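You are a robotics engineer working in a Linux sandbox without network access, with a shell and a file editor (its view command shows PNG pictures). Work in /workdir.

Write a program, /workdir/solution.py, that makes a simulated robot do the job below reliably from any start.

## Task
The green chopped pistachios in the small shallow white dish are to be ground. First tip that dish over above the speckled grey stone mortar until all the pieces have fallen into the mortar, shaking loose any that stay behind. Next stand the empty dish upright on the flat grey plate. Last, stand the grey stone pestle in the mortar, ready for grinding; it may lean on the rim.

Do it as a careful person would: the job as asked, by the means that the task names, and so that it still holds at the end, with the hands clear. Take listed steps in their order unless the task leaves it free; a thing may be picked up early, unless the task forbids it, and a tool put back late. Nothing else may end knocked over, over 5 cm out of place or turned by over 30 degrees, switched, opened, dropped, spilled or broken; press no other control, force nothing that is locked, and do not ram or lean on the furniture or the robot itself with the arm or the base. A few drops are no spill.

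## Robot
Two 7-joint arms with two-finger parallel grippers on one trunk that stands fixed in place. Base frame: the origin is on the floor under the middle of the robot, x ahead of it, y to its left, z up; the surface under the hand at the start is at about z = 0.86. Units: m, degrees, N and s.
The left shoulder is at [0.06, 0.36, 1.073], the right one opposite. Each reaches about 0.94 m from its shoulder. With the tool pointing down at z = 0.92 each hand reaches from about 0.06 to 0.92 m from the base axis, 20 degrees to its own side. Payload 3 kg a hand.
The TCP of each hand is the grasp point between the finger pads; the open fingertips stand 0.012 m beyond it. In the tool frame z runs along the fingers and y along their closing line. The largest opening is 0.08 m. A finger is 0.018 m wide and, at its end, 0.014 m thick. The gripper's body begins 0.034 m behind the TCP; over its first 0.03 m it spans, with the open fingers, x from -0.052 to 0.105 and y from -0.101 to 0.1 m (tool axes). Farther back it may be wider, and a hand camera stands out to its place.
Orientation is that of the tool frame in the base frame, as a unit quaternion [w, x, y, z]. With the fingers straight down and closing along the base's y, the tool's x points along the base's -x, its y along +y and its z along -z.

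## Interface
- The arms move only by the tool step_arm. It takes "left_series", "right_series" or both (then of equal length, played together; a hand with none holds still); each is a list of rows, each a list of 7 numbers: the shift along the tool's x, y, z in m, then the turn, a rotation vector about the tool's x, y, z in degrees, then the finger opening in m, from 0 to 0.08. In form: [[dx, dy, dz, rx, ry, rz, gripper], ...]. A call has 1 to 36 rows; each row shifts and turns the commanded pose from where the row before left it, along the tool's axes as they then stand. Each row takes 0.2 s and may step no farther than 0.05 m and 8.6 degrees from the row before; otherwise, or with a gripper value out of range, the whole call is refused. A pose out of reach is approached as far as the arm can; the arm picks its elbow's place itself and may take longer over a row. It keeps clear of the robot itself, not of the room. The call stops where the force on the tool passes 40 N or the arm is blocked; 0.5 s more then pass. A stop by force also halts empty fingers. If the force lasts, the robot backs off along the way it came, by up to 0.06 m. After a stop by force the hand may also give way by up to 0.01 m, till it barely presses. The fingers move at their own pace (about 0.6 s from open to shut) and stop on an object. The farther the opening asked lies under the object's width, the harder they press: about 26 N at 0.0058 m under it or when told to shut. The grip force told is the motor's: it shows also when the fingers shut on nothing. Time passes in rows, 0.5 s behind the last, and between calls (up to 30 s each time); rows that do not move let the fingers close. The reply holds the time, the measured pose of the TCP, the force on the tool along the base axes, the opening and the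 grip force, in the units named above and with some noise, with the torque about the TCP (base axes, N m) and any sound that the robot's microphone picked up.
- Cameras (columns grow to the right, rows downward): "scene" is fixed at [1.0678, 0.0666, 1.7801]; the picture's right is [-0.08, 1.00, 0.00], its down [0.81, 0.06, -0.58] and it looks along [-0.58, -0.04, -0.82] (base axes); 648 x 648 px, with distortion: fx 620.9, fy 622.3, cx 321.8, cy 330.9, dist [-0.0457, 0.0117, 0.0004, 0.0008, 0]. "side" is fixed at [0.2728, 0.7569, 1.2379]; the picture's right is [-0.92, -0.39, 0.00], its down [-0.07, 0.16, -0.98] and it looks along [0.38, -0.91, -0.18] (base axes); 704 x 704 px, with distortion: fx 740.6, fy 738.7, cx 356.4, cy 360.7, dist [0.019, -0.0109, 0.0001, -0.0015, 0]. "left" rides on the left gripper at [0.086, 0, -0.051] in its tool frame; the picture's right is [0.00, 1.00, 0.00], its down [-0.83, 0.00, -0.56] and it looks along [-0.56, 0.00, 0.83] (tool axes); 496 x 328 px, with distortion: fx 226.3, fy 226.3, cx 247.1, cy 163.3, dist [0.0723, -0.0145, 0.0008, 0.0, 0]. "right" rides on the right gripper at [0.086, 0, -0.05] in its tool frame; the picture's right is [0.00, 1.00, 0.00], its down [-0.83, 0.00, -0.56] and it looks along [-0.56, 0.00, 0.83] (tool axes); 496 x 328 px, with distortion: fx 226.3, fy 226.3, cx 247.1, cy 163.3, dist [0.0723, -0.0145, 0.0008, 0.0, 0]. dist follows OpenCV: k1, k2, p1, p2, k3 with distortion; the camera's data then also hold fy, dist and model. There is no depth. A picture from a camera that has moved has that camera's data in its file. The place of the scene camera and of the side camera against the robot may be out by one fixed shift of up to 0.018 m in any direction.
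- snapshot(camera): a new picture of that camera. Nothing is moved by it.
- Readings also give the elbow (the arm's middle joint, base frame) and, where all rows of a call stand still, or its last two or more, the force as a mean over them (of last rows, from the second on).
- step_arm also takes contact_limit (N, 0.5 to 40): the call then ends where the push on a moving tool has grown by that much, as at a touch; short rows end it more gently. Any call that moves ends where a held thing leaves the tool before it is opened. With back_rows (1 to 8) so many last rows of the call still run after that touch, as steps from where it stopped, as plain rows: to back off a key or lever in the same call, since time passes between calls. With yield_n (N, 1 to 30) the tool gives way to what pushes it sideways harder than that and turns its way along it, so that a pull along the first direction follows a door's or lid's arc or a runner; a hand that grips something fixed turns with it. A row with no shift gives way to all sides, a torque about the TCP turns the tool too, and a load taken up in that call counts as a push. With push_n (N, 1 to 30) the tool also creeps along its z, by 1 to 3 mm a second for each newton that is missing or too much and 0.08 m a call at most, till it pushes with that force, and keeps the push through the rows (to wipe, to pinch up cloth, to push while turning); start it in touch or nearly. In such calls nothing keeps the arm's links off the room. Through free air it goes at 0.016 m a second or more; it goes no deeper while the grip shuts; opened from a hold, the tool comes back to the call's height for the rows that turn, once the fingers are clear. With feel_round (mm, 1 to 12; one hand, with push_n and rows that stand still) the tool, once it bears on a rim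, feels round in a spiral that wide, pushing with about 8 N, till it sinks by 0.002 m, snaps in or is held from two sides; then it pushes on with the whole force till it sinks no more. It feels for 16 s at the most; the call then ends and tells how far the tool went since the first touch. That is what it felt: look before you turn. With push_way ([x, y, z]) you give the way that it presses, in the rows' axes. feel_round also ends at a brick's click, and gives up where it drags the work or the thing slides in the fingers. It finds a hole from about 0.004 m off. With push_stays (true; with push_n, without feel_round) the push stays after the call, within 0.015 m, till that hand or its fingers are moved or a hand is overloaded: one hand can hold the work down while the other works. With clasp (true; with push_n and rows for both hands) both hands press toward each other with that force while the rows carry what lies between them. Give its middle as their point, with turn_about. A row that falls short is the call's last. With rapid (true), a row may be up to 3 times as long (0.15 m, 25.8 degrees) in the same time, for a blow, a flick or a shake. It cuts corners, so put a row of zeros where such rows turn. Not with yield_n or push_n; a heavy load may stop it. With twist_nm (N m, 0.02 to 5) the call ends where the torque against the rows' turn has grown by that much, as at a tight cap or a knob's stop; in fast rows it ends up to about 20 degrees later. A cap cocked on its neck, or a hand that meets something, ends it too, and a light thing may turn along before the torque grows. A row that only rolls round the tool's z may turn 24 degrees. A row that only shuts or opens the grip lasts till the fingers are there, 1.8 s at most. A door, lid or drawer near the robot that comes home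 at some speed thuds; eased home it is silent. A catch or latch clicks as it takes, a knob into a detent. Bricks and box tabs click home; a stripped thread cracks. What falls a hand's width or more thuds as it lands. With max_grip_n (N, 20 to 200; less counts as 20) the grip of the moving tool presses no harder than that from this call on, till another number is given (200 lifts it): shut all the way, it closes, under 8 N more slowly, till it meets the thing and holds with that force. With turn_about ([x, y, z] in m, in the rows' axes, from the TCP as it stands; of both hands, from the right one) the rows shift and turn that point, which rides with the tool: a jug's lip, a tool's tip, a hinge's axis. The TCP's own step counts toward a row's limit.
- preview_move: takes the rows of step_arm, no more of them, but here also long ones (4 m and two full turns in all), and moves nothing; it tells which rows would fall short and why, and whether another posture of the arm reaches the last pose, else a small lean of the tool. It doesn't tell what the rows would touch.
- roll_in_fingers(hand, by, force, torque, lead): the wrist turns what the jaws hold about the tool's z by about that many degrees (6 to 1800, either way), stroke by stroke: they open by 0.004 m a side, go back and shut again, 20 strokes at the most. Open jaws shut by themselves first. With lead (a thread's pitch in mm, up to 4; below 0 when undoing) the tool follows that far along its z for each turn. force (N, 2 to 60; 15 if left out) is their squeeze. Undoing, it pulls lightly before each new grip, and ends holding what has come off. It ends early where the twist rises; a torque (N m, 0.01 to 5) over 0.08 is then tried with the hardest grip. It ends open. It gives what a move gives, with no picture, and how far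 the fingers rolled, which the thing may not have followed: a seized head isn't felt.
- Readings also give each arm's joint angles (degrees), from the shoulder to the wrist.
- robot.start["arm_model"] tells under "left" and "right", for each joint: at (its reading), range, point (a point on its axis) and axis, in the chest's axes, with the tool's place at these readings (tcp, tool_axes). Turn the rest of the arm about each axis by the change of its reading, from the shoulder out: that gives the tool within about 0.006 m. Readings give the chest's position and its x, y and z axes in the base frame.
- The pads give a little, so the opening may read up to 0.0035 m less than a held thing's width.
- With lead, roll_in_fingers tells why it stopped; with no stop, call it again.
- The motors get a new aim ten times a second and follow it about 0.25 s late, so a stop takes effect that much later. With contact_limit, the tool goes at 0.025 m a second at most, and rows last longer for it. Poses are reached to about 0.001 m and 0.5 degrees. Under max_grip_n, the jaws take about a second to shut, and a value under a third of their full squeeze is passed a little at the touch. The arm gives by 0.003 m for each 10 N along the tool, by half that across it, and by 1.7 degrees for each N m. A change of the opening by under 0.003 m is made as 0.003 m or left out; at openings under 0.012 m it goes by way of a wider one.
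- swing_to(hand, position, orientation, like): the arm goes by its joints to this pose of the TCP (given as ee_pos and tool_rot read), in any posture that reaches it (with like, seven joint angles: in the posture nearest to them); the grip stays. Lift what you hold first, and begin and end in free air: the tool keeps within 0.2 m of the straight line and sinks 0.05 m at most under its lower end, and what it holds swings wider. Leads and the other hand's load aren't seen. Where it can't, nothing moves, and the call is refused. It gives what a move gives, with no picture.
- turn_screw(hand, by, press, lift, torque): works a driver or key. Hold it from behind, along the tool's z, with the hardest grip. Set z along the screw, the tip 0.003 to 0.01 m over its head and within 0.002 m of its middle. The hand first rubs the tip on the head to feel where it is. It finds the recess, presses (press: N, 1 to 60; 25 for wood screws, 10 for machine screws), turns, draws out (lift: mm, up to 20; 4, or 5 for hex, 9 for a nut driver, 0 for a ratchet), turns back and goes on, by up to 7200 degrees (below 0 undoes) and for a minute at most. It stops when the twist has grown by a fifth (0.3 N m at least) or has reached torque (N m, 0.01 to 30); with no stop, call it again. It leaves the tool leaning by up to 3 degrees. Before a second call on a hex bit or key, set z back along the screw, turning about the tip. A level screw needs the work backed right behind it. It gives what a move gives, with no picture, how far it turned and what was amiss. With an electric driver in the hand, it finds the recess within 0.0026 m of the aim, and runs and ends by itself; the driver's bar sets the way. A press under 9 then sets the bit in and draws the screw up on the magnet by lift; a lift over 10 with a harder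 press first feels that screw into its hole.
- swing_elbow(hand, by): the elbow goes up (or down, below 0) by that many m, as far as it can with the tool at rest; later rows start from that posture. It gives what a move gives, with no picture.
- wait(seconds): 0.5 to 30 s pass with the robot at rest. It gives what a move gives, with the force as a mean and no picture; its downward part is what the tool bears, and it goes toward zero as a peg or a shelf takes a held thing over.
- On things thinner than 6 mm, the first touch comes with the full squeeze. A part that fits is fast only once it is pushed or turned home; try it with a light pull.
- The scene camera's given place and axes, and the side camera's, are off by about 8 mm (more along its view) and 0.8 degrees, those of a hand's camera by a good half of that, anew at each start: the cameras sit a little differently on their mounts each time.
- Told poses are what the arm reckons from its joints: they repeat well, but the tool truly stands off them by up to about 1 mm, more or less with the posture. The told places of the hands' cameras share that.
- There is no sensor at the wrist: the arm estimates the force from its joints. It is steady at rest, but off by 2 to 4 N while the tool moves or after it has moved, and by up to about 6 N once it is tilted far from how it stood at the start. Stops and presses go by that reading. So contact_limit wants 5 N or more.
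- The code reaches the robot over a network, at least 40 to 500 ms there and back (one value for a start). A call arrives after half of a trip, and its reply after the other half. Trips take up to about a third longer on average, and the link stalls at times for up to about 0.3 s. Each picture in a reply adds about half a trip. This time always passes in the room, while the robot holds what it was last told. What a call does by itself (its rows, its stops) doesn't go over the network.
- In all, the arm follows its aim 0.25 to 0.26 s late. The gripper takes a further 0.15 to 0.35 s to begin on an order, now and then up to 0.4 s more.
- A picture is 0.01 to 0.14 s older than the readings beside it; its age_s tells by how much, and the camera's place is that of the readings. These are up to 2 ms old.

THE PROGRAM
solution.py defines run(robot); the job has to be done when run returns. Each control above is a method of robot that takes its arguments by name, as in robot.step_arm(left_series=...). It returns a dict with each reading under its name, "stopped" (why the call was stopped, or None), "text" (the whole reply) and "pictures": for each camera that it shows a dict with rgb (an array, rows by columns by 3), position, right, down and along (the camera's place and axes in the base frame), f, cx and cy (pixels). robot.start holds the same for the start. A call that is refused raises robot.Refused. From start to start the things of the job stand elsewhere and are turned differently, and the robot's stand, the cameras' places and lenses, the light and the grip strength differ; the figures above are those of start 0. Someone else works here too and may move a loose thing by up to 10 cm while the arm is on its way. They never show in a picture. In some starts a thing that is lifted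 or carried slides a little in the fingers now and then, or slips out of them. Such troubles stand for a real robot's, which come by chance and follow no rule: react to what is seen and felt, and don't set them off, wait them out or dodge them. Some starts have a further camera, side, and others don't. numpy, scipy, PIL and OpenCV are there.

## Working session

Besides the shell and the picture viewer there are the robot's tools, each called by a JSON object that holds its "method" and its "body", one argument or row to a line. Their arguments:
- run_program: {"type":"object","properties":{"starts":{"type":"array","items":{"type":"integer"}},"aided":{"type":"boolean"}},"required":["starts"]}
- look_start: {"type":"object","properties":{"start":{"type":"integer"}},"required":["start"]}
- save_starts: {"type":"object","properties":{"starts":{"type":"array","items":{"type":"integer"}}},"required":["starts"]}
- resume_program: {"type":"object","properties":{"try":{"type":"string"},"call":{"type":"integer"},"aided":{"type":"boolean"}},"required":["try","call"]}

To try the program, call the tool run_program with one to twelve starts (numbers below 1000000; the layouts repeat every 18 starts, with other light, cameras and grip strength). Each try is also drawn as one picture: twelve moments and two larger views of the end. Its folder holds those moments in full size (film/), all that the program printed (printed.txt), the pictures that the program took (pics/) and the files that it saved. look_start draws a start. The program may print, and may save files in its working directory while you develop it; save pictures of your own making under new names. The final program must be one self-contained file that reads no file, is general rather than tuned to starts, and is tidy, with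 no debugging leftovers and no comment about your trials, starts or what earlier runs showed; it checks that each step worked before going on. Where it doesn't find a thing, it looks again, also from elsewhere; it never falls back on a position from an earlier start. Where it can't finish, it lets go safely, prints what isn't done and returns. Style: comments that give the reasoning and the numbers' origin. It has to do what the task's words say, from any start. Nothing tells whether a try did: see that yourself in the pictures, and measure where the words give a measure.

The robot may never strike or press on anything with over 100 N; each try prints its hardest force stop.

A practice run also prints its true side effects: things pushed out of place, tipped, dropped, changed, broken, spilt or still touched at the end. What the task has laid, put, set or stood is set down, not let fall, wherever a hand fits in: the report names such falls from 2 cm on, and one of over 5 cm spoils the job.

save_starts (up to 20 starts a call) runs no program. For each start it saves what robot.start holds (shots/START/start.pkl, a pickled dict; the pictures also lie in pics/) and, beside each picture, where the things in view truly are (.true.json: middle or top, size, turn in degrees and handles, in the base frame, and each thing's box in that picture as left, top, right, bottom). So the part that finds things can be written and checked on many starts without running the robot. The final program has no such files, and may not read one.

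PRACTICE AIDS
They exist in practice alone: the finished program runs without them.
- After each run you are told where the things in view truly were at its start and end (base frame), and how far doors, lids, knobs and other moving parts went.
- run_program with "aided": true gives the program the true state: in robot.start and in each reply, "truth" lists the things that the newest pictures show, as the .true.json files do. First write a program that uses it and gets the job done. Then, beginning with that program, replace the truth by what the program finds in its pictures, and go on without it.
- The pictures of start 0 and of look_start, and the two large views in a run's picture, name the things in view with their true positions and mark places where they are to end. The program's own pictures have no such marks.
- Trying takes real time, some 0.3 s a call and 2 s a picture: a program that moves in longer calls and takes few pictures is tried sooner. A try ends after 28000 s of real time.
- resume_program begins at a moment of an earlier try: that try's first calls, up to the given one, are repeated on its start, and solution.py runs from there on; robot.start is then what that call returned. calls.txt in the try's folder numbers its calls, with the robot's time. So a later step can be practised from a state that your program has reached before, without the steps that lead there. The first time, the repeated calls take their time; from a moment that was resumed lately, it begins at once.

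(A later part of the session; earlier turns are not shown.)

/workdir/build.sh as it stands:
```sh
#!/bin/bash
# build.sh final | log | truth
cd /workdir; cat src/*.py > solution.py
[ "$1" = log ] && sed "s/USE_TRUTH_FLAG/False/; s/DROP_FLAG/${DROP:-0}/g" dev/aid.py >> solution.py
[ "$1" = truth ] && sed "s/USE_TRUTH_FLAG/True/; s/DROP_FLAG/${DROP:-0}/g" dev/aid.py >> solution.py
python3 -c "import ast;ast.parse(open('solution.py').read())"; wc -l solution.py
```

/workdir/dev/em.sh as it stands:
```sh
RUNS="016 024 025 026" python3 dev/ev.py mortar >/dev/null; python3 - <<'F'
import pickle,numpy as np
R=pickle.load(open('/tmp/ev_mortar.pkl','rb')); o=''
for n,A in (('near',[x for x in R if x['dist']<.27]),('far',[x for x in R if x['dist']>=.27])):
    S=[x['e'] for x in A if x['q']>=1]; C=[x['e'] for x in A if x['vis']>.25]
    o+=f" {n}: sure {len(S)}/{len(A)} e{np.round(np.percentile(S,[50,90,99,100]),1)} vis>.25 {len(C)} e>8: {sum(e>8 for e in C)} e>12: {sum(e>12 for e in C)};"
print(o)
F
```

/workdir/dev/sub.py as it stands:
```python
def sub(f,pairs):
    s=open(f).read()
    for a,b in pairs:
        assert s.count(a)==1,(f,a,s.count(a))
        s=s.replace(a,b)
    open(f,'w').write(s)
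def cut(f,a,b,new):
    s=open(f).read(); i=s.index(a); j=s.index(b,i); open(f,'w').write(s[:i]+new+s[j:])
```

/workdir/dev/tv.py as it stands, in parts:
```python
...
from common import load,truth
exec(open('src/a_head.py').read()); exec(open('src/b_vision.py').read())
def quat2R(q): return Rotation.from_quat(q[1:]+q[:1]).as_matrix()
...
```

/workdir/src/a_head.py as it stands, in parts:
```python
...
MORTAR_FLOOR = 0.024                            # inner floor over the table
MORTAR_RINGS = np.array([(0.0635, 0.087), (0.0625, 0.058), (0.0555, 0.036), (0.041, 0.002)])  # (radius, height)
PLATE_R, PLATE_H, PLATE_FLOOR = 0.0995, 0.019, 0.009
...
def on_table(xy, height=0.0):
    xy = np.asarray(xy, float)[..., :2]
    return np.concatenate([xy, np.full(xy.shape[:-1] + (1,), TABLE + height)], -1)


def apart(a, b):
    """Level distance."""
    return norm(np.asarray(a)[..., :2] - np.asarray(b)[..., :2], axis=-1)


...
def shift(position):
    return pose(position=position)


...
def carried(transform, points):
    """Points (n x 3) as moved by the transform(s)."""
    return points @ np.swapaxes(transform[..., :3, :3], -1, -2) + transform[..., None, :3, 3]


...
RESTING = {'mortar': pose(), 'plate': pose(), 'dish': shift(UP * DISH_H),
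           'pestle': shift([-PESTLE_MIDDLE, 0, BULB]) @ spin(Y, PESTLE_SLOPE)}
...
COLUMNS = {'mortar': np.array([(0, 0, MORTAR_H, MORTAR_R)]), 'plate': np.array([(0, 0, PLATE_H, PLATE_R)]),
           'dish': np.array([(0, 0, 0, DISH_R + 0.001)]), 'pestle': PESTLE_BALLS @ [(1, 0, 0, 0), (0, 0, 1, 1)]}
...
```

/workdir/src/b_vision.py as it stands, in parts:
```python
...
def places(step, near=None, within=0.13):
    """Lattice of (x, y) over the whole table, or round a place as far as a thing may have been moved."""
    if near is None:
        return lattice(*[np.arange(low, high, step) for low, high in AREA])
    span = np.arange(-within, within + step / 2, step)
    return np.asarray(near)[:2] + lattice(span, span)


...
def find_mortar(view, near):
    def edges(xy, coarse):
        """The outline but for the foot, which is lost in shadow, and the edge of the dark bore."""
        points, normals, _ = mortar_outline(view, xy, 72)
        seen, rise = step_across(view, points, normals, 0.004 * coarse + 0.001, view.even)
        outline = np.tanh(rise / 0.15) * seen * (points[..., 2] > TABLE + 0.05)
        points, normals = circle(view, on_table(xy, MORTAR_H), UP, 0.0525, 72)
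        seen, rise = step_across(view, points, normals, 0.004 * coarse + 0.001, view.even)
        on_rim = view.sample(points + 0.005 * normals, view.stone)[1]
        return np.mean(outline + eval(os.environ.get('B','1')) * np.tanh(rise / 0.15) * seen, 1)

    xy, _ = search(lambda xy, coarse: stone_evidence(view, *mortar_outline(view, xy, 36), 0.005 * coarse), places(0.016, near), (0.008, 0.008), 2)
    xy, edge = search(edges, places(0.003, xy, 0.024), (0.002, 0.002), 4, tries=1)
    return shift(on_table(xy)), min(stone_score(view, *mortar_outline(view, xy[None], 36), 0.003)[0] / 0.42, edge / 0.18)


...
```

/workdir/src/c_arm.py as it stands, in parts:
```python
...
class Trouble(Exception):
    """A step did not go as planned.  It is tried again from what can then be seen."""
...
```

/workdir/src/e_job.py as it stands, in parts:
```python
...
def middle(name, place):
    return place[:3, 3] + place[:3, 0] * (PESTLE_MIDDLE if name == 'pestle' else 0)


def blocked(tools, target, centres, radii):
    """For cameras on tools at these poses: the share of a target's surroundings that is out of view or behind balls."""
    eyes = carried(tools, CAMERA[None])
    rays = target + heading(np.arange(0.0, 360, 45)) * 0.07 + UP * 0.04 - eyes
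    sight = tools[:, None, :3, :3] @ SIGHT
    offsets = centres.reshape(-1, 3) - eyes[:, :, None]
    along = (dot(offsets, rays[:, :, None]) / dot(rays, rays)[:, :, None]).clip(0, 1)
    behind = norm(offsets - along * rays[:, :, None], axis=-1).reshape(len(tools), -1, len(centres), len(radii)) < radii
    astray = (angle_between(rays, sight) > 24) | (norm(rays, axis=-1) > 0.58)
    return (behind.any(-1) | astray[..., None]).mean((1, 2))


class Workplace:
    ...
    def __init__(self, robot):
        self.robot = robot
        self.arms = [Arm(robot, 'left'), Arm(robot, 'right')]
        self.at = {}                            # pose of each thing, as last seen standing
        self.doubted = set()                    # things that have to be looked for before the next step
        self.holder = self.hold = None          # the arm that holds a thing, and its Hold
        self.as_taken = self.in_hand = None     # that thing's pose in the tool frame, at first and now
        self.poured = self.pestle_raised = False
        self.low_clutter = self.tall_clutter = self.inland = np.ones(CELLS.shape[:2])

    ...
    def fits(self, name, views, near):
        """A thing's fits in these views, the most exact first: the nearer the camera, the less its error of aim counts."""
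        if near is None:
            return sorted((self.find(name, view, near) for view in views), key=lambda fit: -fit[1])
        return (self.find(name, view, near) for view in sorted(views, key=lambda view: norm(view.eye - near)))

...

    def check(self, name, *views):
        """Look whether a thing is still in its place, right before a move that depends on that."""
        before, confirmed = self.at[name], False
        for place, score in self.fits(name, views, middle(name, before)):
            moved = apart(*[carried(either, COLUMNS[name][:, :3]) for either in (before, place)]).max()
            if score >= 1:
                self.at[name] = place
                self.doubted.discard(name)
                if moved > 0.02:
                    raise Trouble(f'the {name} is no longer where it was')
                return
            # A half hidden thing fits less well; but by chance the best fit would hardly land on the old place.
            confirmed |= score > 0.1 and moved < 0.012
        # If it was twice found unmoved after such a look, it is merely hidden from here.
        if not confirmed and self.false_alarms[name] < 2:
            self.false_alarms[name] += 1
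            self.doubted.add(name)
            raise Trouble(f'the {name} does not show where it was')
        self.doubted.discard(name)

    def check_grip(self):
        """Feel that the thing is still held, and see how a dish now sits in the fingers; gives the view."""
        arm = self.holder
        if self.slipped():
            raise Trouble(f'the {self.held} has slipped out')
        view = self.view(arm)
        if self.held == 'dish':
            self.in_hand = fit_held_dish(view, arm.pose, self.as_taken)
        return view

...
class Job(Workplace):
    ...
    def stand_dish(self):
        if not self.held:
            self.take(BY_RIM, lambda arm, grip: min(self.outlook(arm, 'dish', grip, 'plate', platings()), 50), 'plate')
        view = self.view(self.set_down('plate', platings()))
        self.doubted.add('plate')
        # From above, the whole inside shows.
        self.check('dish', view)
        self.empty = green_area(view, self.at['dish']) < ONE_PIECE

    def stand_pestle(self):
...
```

View /workdir/pics/a.png

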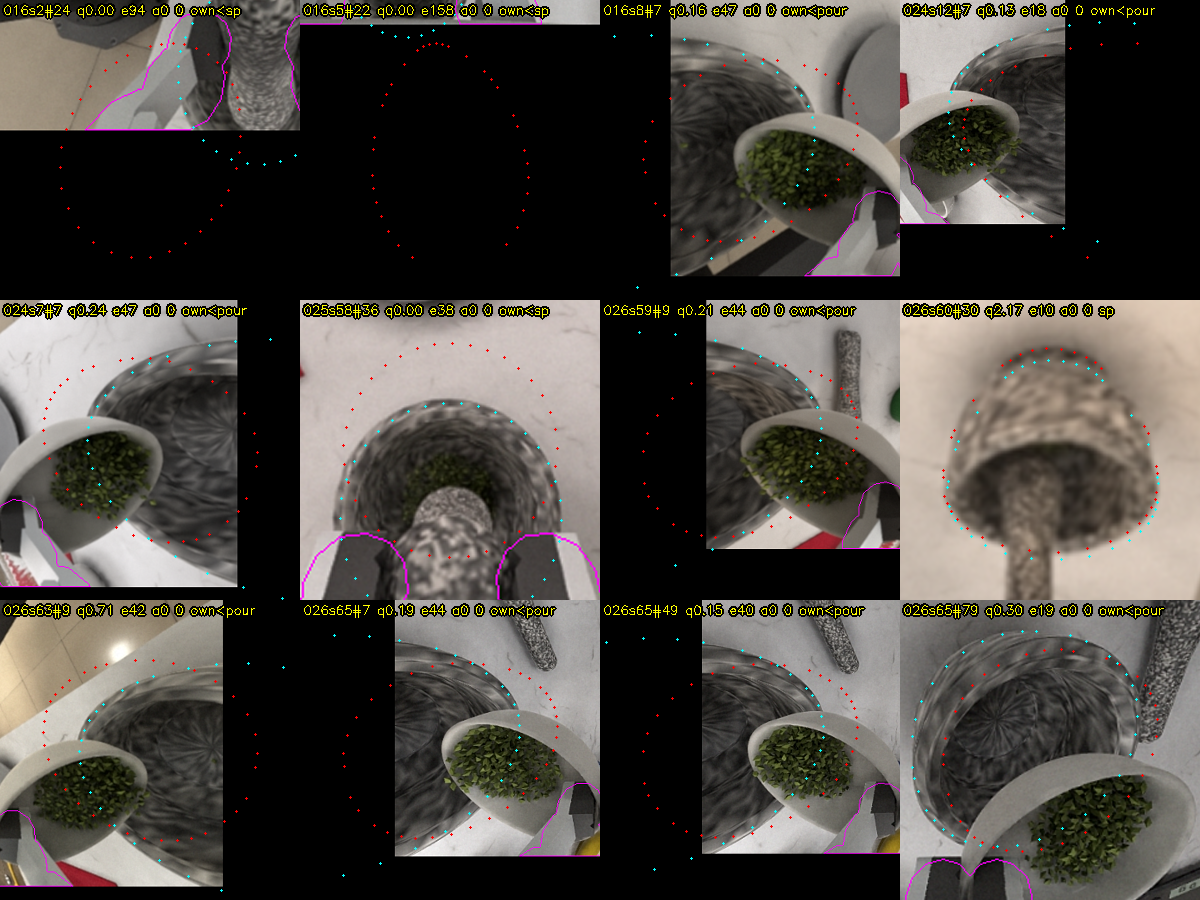

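```bash
cd /workdir && export OMP_NUM_THREADS=1; python3 - <<'E'
exec(open('dev/sub.py').read())
s=open('src/b_vision.py').read(); s=s[s.index('\n')+1:]; open('src/b_vision.py','w').write(s)
sub('src/b_vision.py',[("eval(os.environ.get('B','1')) * np.tanh(rise / 0.15) * seen, 1)","0.6 * on_rim * np.tanh(rise / 0.15) * seen, 1)"),("places(0.003, xy, 0.024), (0.002, 0.002), 4, tries=1)\n    return shift(on_table(xy)), min(stone","places(0.004, xy, 0.048), (0.002, 0.002), 4, spacing=0.01)\n    return shift(on_table(xy)), min(stone")])
sub('src/a_head.py',[("MORTAR_RINGS = np.array([(0.0635, 0.087), (0.0625, 0.058), (0.0555, 0.036), (0.041, 0.002)])  # (radius, height)","MORTAR_RINGS = np.array([(0.064, 0.0875), (0.065, 0.078), (0.0632, 0.058), (0.0557, 0.036), (0.041, 0.002)])")])
E
bash dev/em.sh; NEG=1 RUNS="024 025 026 S_" python3 dev/ev.py mortar; grep -n "false_alarms\|^import\|^from" src/*.py
```

```text
 near: sure 70/129 e[1.3 2.4 4.9 5.7] vis>.25 125 e>8: 2 e>12: 1; far: sure 163/197 e[ 3.2  6.   8.5 10.1] vis>.25 181 e>8: 9 e>12: 3;
NEG                    good 0 q e | bad 394 (vis 0) q[0.66 0.69 0.74] cpu 0.5
locate                 good 28 q[0.73 1.06 1.46] e[1.5 5.2 8. ] | bad 0 (vis 0) q[] cpu 0.2
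locate<survey          good 2 q[0.71 0.87 1.51] e[2.1 2.6 2.8] | bad 0 (vis 0) q[] cpu 0.5
own<pour               good 80 q[0.1  0.17 1.23] e[1.5 4.3 7. ] | bad 1 (vis 0) q[0.43] cpu 0.3
own<sp                 good 37 q[0.12 0.57 1.05] e[1.8 3.1 4.2] | bad 5 (vis 0) q[0.02 0.03 0.05] cpu 0.2
pour                   good 43 q[0.02 0.09 1.9 ] e[ 4.4 11.5 15. ] | bad 7 (vis 0) q[0.01 0.02 0.06] cpu 0.2
shot                   good 114 q[0.81 1.42 1.94] e[3.1 5.6 7.8] | bad 2 (vis 0) q[0.16 0.81] cpu 0.4
sp                     good 33 q[1.16 1.57 2.05] e[ 4.2  6.7 10.1] | bad 0 (vis 0) q[] cpu 0.2
survey                 good 42 q[0.38 0.99 1.93] e[3.3 5.4 6.6] | bad 0 (vis 0) q[] cpu 0.4
src/a_head.py:7:import contextlib
src/a_head.py:8:import copy
src/a_head.py:9:import itertools
src/a_head.py:10:from functools import cached_property
src/a_head.py:11:from typing import Callable, NamedTuple
src/a_head.py:13:import cv2
src/a_head.py:14:import numpy as np
src/a_head.py:15:from numpy.linalg import inv, norm
src/a_head.py:16:from scipy import ndimage
src/a_head.py:17:from scipy.spatial.distance import cdist
src/a_head.py:18:from scipy.spatial.transform import Rotation
src/e_job.py:162:        if not confirmed and self.false_alarms[name] < 2:
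src/e_job.py:163:            self.false_alarms[name] += 1
```

```bash
cd /workdir && export OMP_NUM_THREADS=1; python3 - <<'E'
exec(open('dev/sub.py').read())
f='src/e_job.py'
cut(f,"    def check(self","    def check_grip",'''    def check(self, name, *views):
        """Look whether a thing is still in its place, right before a move that depends on that."""
        before = self.at[name]
        # A thing that was twice found unmoved after it did not show is merely hidden from here.
        confirmed = sum(moved(name, before, place) < 0.015 for place in self.missed_at[name]) >= 2
        for place, score in self.fits(name, views, middle(name, before)):
            if score >= 1:
                self.at[name] = place
                if moved(name, before, place) > 0.02:
                    raise Trouble(f'the {name} is no longer where it was')
                return
            # A half hidden thing fits less well; but by chance the best fit would hardly land on the old place.
            confirmed |= score > 0.1 and moved(name, before, place) < 0.012
        if not confirmed:
            self.missed_at[name].append(before)
            self.doubted.add(name)
            raise Trouble(f'the {name} does not show where it was')

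''')
sub(f,[("def blocked(","""def moved(name, before, after):
    return apart(*[carried(place, COLUMNS[name][:, :3]) for place in (before, after)]).max()


def blocked("""),
("        self.holder = self.hold = None          # the arm","        self.missed_at = {name: [] for name in RESTING}     # places at which a look did not show the thing\n        self.holder = self.hold = None          # the arm"),
("""        self.check('dish', view)
""","""        self.check('dish', view)
        self.doubted.discard('dish')
"""),
])
E
./build.sh log
```

```text
1581 solution.py
```

{"method": "run_program", "body": {
  "starts": [66,67,68,69,70,71,65,59],
  "aided": true
}}

```text
start 66: the program ran to its end; ended at 168 s after 104 calls; force stops 0; side effects: none; picture: runs/027_start66/film.png
truly, at the start (base frame, m): dish of chopped pistachios middle [0.923, 0.226, 0.875], turned 108.0 degrees; mortar middle [0.762, 0.055, 0.905], turned -61.0 degrees; side plate middle [0.598, -0.368, 0.87], turned 101.0 degrees; pestle middle [0.717, 0.338, 0.879], turned -13.0 degrees; mortar top [0.762, 0.055, 0.884], turned -61.0 degrees
truly, at the end (base frame, m): dish of chopped pistachios middle [0.596, -0.371, 0.881], turned 86.0 degrees; mortar middle [0.762, 0.055, 0.905], turned -61.0 degrees; side plate middle [0.598, -0.368, 0.87], turned 101.0 degrees; pestle middle [0.78, 0.086, 0.957], turned -120.0 degrees
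truly, parts that move: utensil drawer slides from 0 (shut) to 340 (open) mm: 0 at the start, 0 to 0 on the way, 0 at the end; kitchen scale tare button slides from 0 (shut) to 2 (open) mm: -0 at the start, -0 to -0 on the way, -0 at the end
t=98.3 the left arm stopped: stopped in row 22 (left hand): the held thing left the tool.
t=111.6 the pestle is no longer where it was.
t=164.2 The job is done.
pestle lean 19 radial 36

start 67: the program ran to its end; ended at 159 s after 100 calls; force stops 0; side effects: none; picture: runs/027_start67/film.png
truly, at the start (base frame, m): dish of chopped pistachios middle [0.801, 0.288, 0.875], turned 100.0 degrees; mortar middle [0.671, 0.025, 0.905], turned -119.0 degrees; side plate middle [0.63, -0.246, 0.87], turned 18.0 degrees; pestle middle [0.603, 0.384, 0.879], turned 120.0 degrees; mortar top [0.671, 0.025, 0.884], turned -119.0 degrees
truly, at the end (base frame, m): dish of chopped pistachios middle [0.631, -0.248, 0.881], turned -47.0 degrees; mortar middle [0.671, 0.025, 0.905], turned -118.0 degrees; side plate middle [0.63, -0.246, 0.87], turned 18.0 degrees; pestle middle [0.663, -0.01, 0.957], turned 75.0 degrees; mortar top [0.671, 0.025, 0.884], turned -118.0 degrees
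truly, parts that move: utensil drawer slides from 0 (shut) to 340 (open) mm: 0 at the start, 0 to 0 on the way, 0 at the end; kitchen scale tare button slides from 0 (shut) to 2 (open) mm: -0 at the start, -0 to -0 on the way, -0 at the end
t=158.9 The job is done.
pestle lean 19 radial 36

start 68: the program ran to its end; ended at 160 s after 92 calls; force stops 0; side effects: none; picture: runs/027_start68/film.png
truly, at the start (base frame, m): dish of chopped pistachios middle [0.709, 0.114, 0.875], turned -4.0 degrees; mortar middle [0.558, 0.146, 0.905], turned -168.0 degrees; side plate middle [0.537, -0.203, 0.87], turned 105.0 degrees; pestle middle [0.661, 0.326, 0.879], turned -13.0 degrees; mortar top [0.558, 0.146, 0.884], turned -168.0 degrees
truly, at the end (base frame, m): dish of chopped pistachios middle [0.535, -0.202, 0.881], turned 174.0 degrees; mortar middle [0.558, 0.146, 0.905], turned -168.0 degrees; side plate middle [0.537, -0.203, 0.87], turned 105.0 degrees; pestle middle [0.538, 0.141, 0.943], turned 23.0 degrees; mortar top [0.558, 0.146, 0.884], turned -168.0 degrees
truly, parts that move: kitchen scale tare button slides from 0 (shut) to 2 (open) mm: -0 at the start, -0 to -0 on the way, -0 at the end; utensil drawer slides from 0 (shut) to 340 (open) mm: 0 at the start, 0 to 0 on the way, 0 at the end
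t=90.8 the pestle is no longer where it was.
t=155.0 The job is done.
pestle lean 46 radial 21

start 69: the program ran to its end; ended at 293 s after 180 calls; force stops 0; side effects: none; picture: runs/027_start69/film.png
truly, at the start (base frame, m): dish of chopped pistachios middle [0.907, 0.287, 0.875], turned -47.0 degrees; mortar middle [0.787, 0.108, 0.905], turned 20.0 degrees; side plate middle [0.601, -0.173, 0.87], turned -136.0 degrees; pestle middle [0.597, 0.374, 0.879], turned 107.0 degrees
truly, at the end (base frame, m): dish of chopped pistachios middle [0.6, -0.174, 0.881], turned -122.0 degrees; mortar middle [0.787, 0.108, 0.905], turned 20.0 degrees; side plate middle [0.601, -0.173, 0.87], turned -136.0 degrees; pestle middle [0.805, 0.138, 0.957], turned -123.0 degrees
truly, parts that move: kitchen scale tare button slides from 0 (shut) to 2 (open) mm: -0 at the start, -0 to -0 on the way, -0 at the end; utensil drawer slides from 0 (shut) to 340 (open) mm: 0 at the start, 0 to 0 on the way, 0 at the end
t=97.3 there is no way for the hand to its next place.
t=133.7 the pestle is no longer where it was.
t=185.2 there is no way for the hand to its next place.
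t=216.4 the pestle is no longer where it was.
t=225.1 the pestle is no longer where it was.
t=289.9 The job is done.
pestle lean 19 radial 35

start 70: the program ran to its end; ended at 221 s after 132 calls; force stops 0; side effects: none; picture: runs/027_start70/film.png
truly, at the start (base frame, m): dish of chopped pistachios middle [0.769, 0.018, 0.875], turned -91.0 degrees; mortar middle [0.608, 0.159, 0.905], turned -170.0 degrees; side plate middle [0.482, -0.375, 0.87], turned 76.0 degrees; pestle middle [0.722, 0.216, 0.879], turned 95.0 degrees; mortar top [0.608, 0.159, 0.884], turned -170.0 degrees
truly, at the end (base frame, m): dish of chopped pistachios middle [0.48, -0.372, 0.881], turned -167.0 degrees; mortar middle [0.608, 0.159, 0.905], turned -170.0 degrees; side plate middle [0.482, -0.375, 0.87], turned 76.0 degrees; pestle middle [0.627, 0.146, 0.941], turned 141.0 degrees; mortar top [0.608, 0.159, 0.884], turned -170.0 degrees
truly, parts that move: utensil drawer slides from 0 (shut) to 340 (open) mm: 0 at the start, 0 to 0 on the way, 0 at the end; kitchen scale tare button slides from 0 (shut) to 2 (open) mm: -0 at the start, -0 to -0 on the way, -0 at the end
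t=126.5 the left arm stopped: stopped in row 31 (left hand): the held thing left the tool.
t=159.7 the pestle is no longer where it was.
t=217.3 The job is done.
pestle lean 48 radial 23

start 71: the program ran to its end; ended at 152 s after 102 calls; force stops 0; side effects: none; picture: runs/027_start71/film.png
truly, at the start (base frame, m): dish of chopped pistachios middle [0.781, 0.105, 0.875], turned 132.0 degrees; mortar middle [0.605, 0.083, 0.905], turned -164.0 degrees; side plate middle [0.547, -0.174, 0.87], turned 100.0 degrees; pestle middle [0.784, 0.28, 0.879], turned 158.0 degrees; mortar top [0.605, 0.083, 0.884], turned -164.0 degrees
truly, at the end (base frame, m): dish of chopped pistachios middle [0.548, -0.177, 0.881], turned -109.0 degrees; mortar middle [0.605, 0.083, 0.905], turned -164.0 degrees; side plate middle [0.547, -0.174, 0.87], turned 100.0 degrees; pestle middle [0.64, 0.074, 0.956], turned 166.0 degrees; mortar top [0.605, 0.083, 0.884], turned -164.0 degrees
truly, parts that move: utensil drawer slides from 0 (shut) to 340 (open) mm: 0 at the start, 0 to 0 on the way, 0 at the end; kitchen scale tare button slides from 0 (shut) to 2 (open) mm: -0 at the start, -0 to -0 on the way, -0 at the end
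t=150.5 The job is done.
pestle lean 22 radial 36

start 65: the program ran to its end; ended at 185 s after 132 calls; force stops 0; side effects: none; picture: runs/027_start65/film.png
truly, at the start (base frame, m): dish of chopped pistachios middle [0.861, 0.221, 0.875], turned -135.0 degrees; mortar middle [0.686, 0.021, 0.905], turned 170.0 degrees; side plate middle [0.611, -0.3, 0.87], turned 88.0 degrees; pestle middle [0.692, 0.172, 0.879], turned 168.0 degrees; mortar top [0.686, 0.021, 0.884], turned 170.0 degrees
truly, at the end (base frame, m): dish of chopped pistachios middle [0.608, -0.3, 0.881], turned -151.0 degrees; mortar middle [0.686, 0.021, 0.905], turned 170.0 degrees; side plate middle [0.611, -0.3, 0.87], turned 88.0 degrees; pestle middle [0.742, 0.223, 0.879], turned 142.0 degrees; mortar top [0.686, 0.021, 0.884], turned 170.0 degrees
truly, parts that move: kitchen scale tare button slides from 0 (shut) to 2 (open) mm: -0 at the start, -0 to -0 on the way, -0 at the end; utensil drawer slides from 0 (shut) to 340 (open) mm: 0 at the start, 0 to 0 on the way, 0 at the end
t=19.1 the dish has slid in the fingers by 0.013 m.
t=143.8 the left arm stopped: stopped in row 7 (left hand): the held thing left the tool.
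t=151.6 the pestle has slipped out.
t=184.8 The job is done.
pestle lean 116 radial 210

start 59: the program ran to its end; ended at 140 s after 90 calls; force stops 0; side effects: none; picture: runs/027_start59/film.png
truly, at the start (base frame, m): dish of chopped pistachios middle [0.818, 0.208, 0.875], turned 172.0 degrees; mortar middle [0.606, 0.013, 0.905], turned -178.0 degrees; side plate middle [0.544, -0.257, 0.87], turned -168.0 degrees; pestle middle [0.749, 0.064, 0.879], turned -74.0 degrees; mortar top [0.606, 0.013, 0.884], turned -178.0 degrees; pinch bowl middle [0.863, -0.161, 0.881], turned -90.0 degrees
truly, at the end (base frame, m): dish of chopped pistachios middle [0.547, -0.256, 0.881], turned 94.0 degrees; mortar middle [0.606, 0.013, 0.905], turned -178.0 degrees; side plate middle [0.544, -0.257, 0.87], turned -168.0 degrees; pestle middle [0.616, 0.047, 0.956], turned -102.0 degrees; mortar top [0.606, 0.013, 0.884], turned -178.0 degrees; pinch bowl middle [0.863, -0.161, 0.881], turned -90.0 degrees
truly, parts that move: kitchen scale tare button slides from 0 (shut) to 2 (open) mm: -0 at the start, -0 to -0 on the way, -0 at the end; utensil drawer slides from 0 (shut) to 340 (open) mm: 0 at the start, 0 to 0 on the way, 0 at the end
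t=136.8 The job is done.
pestle lean 22 radial 35
```

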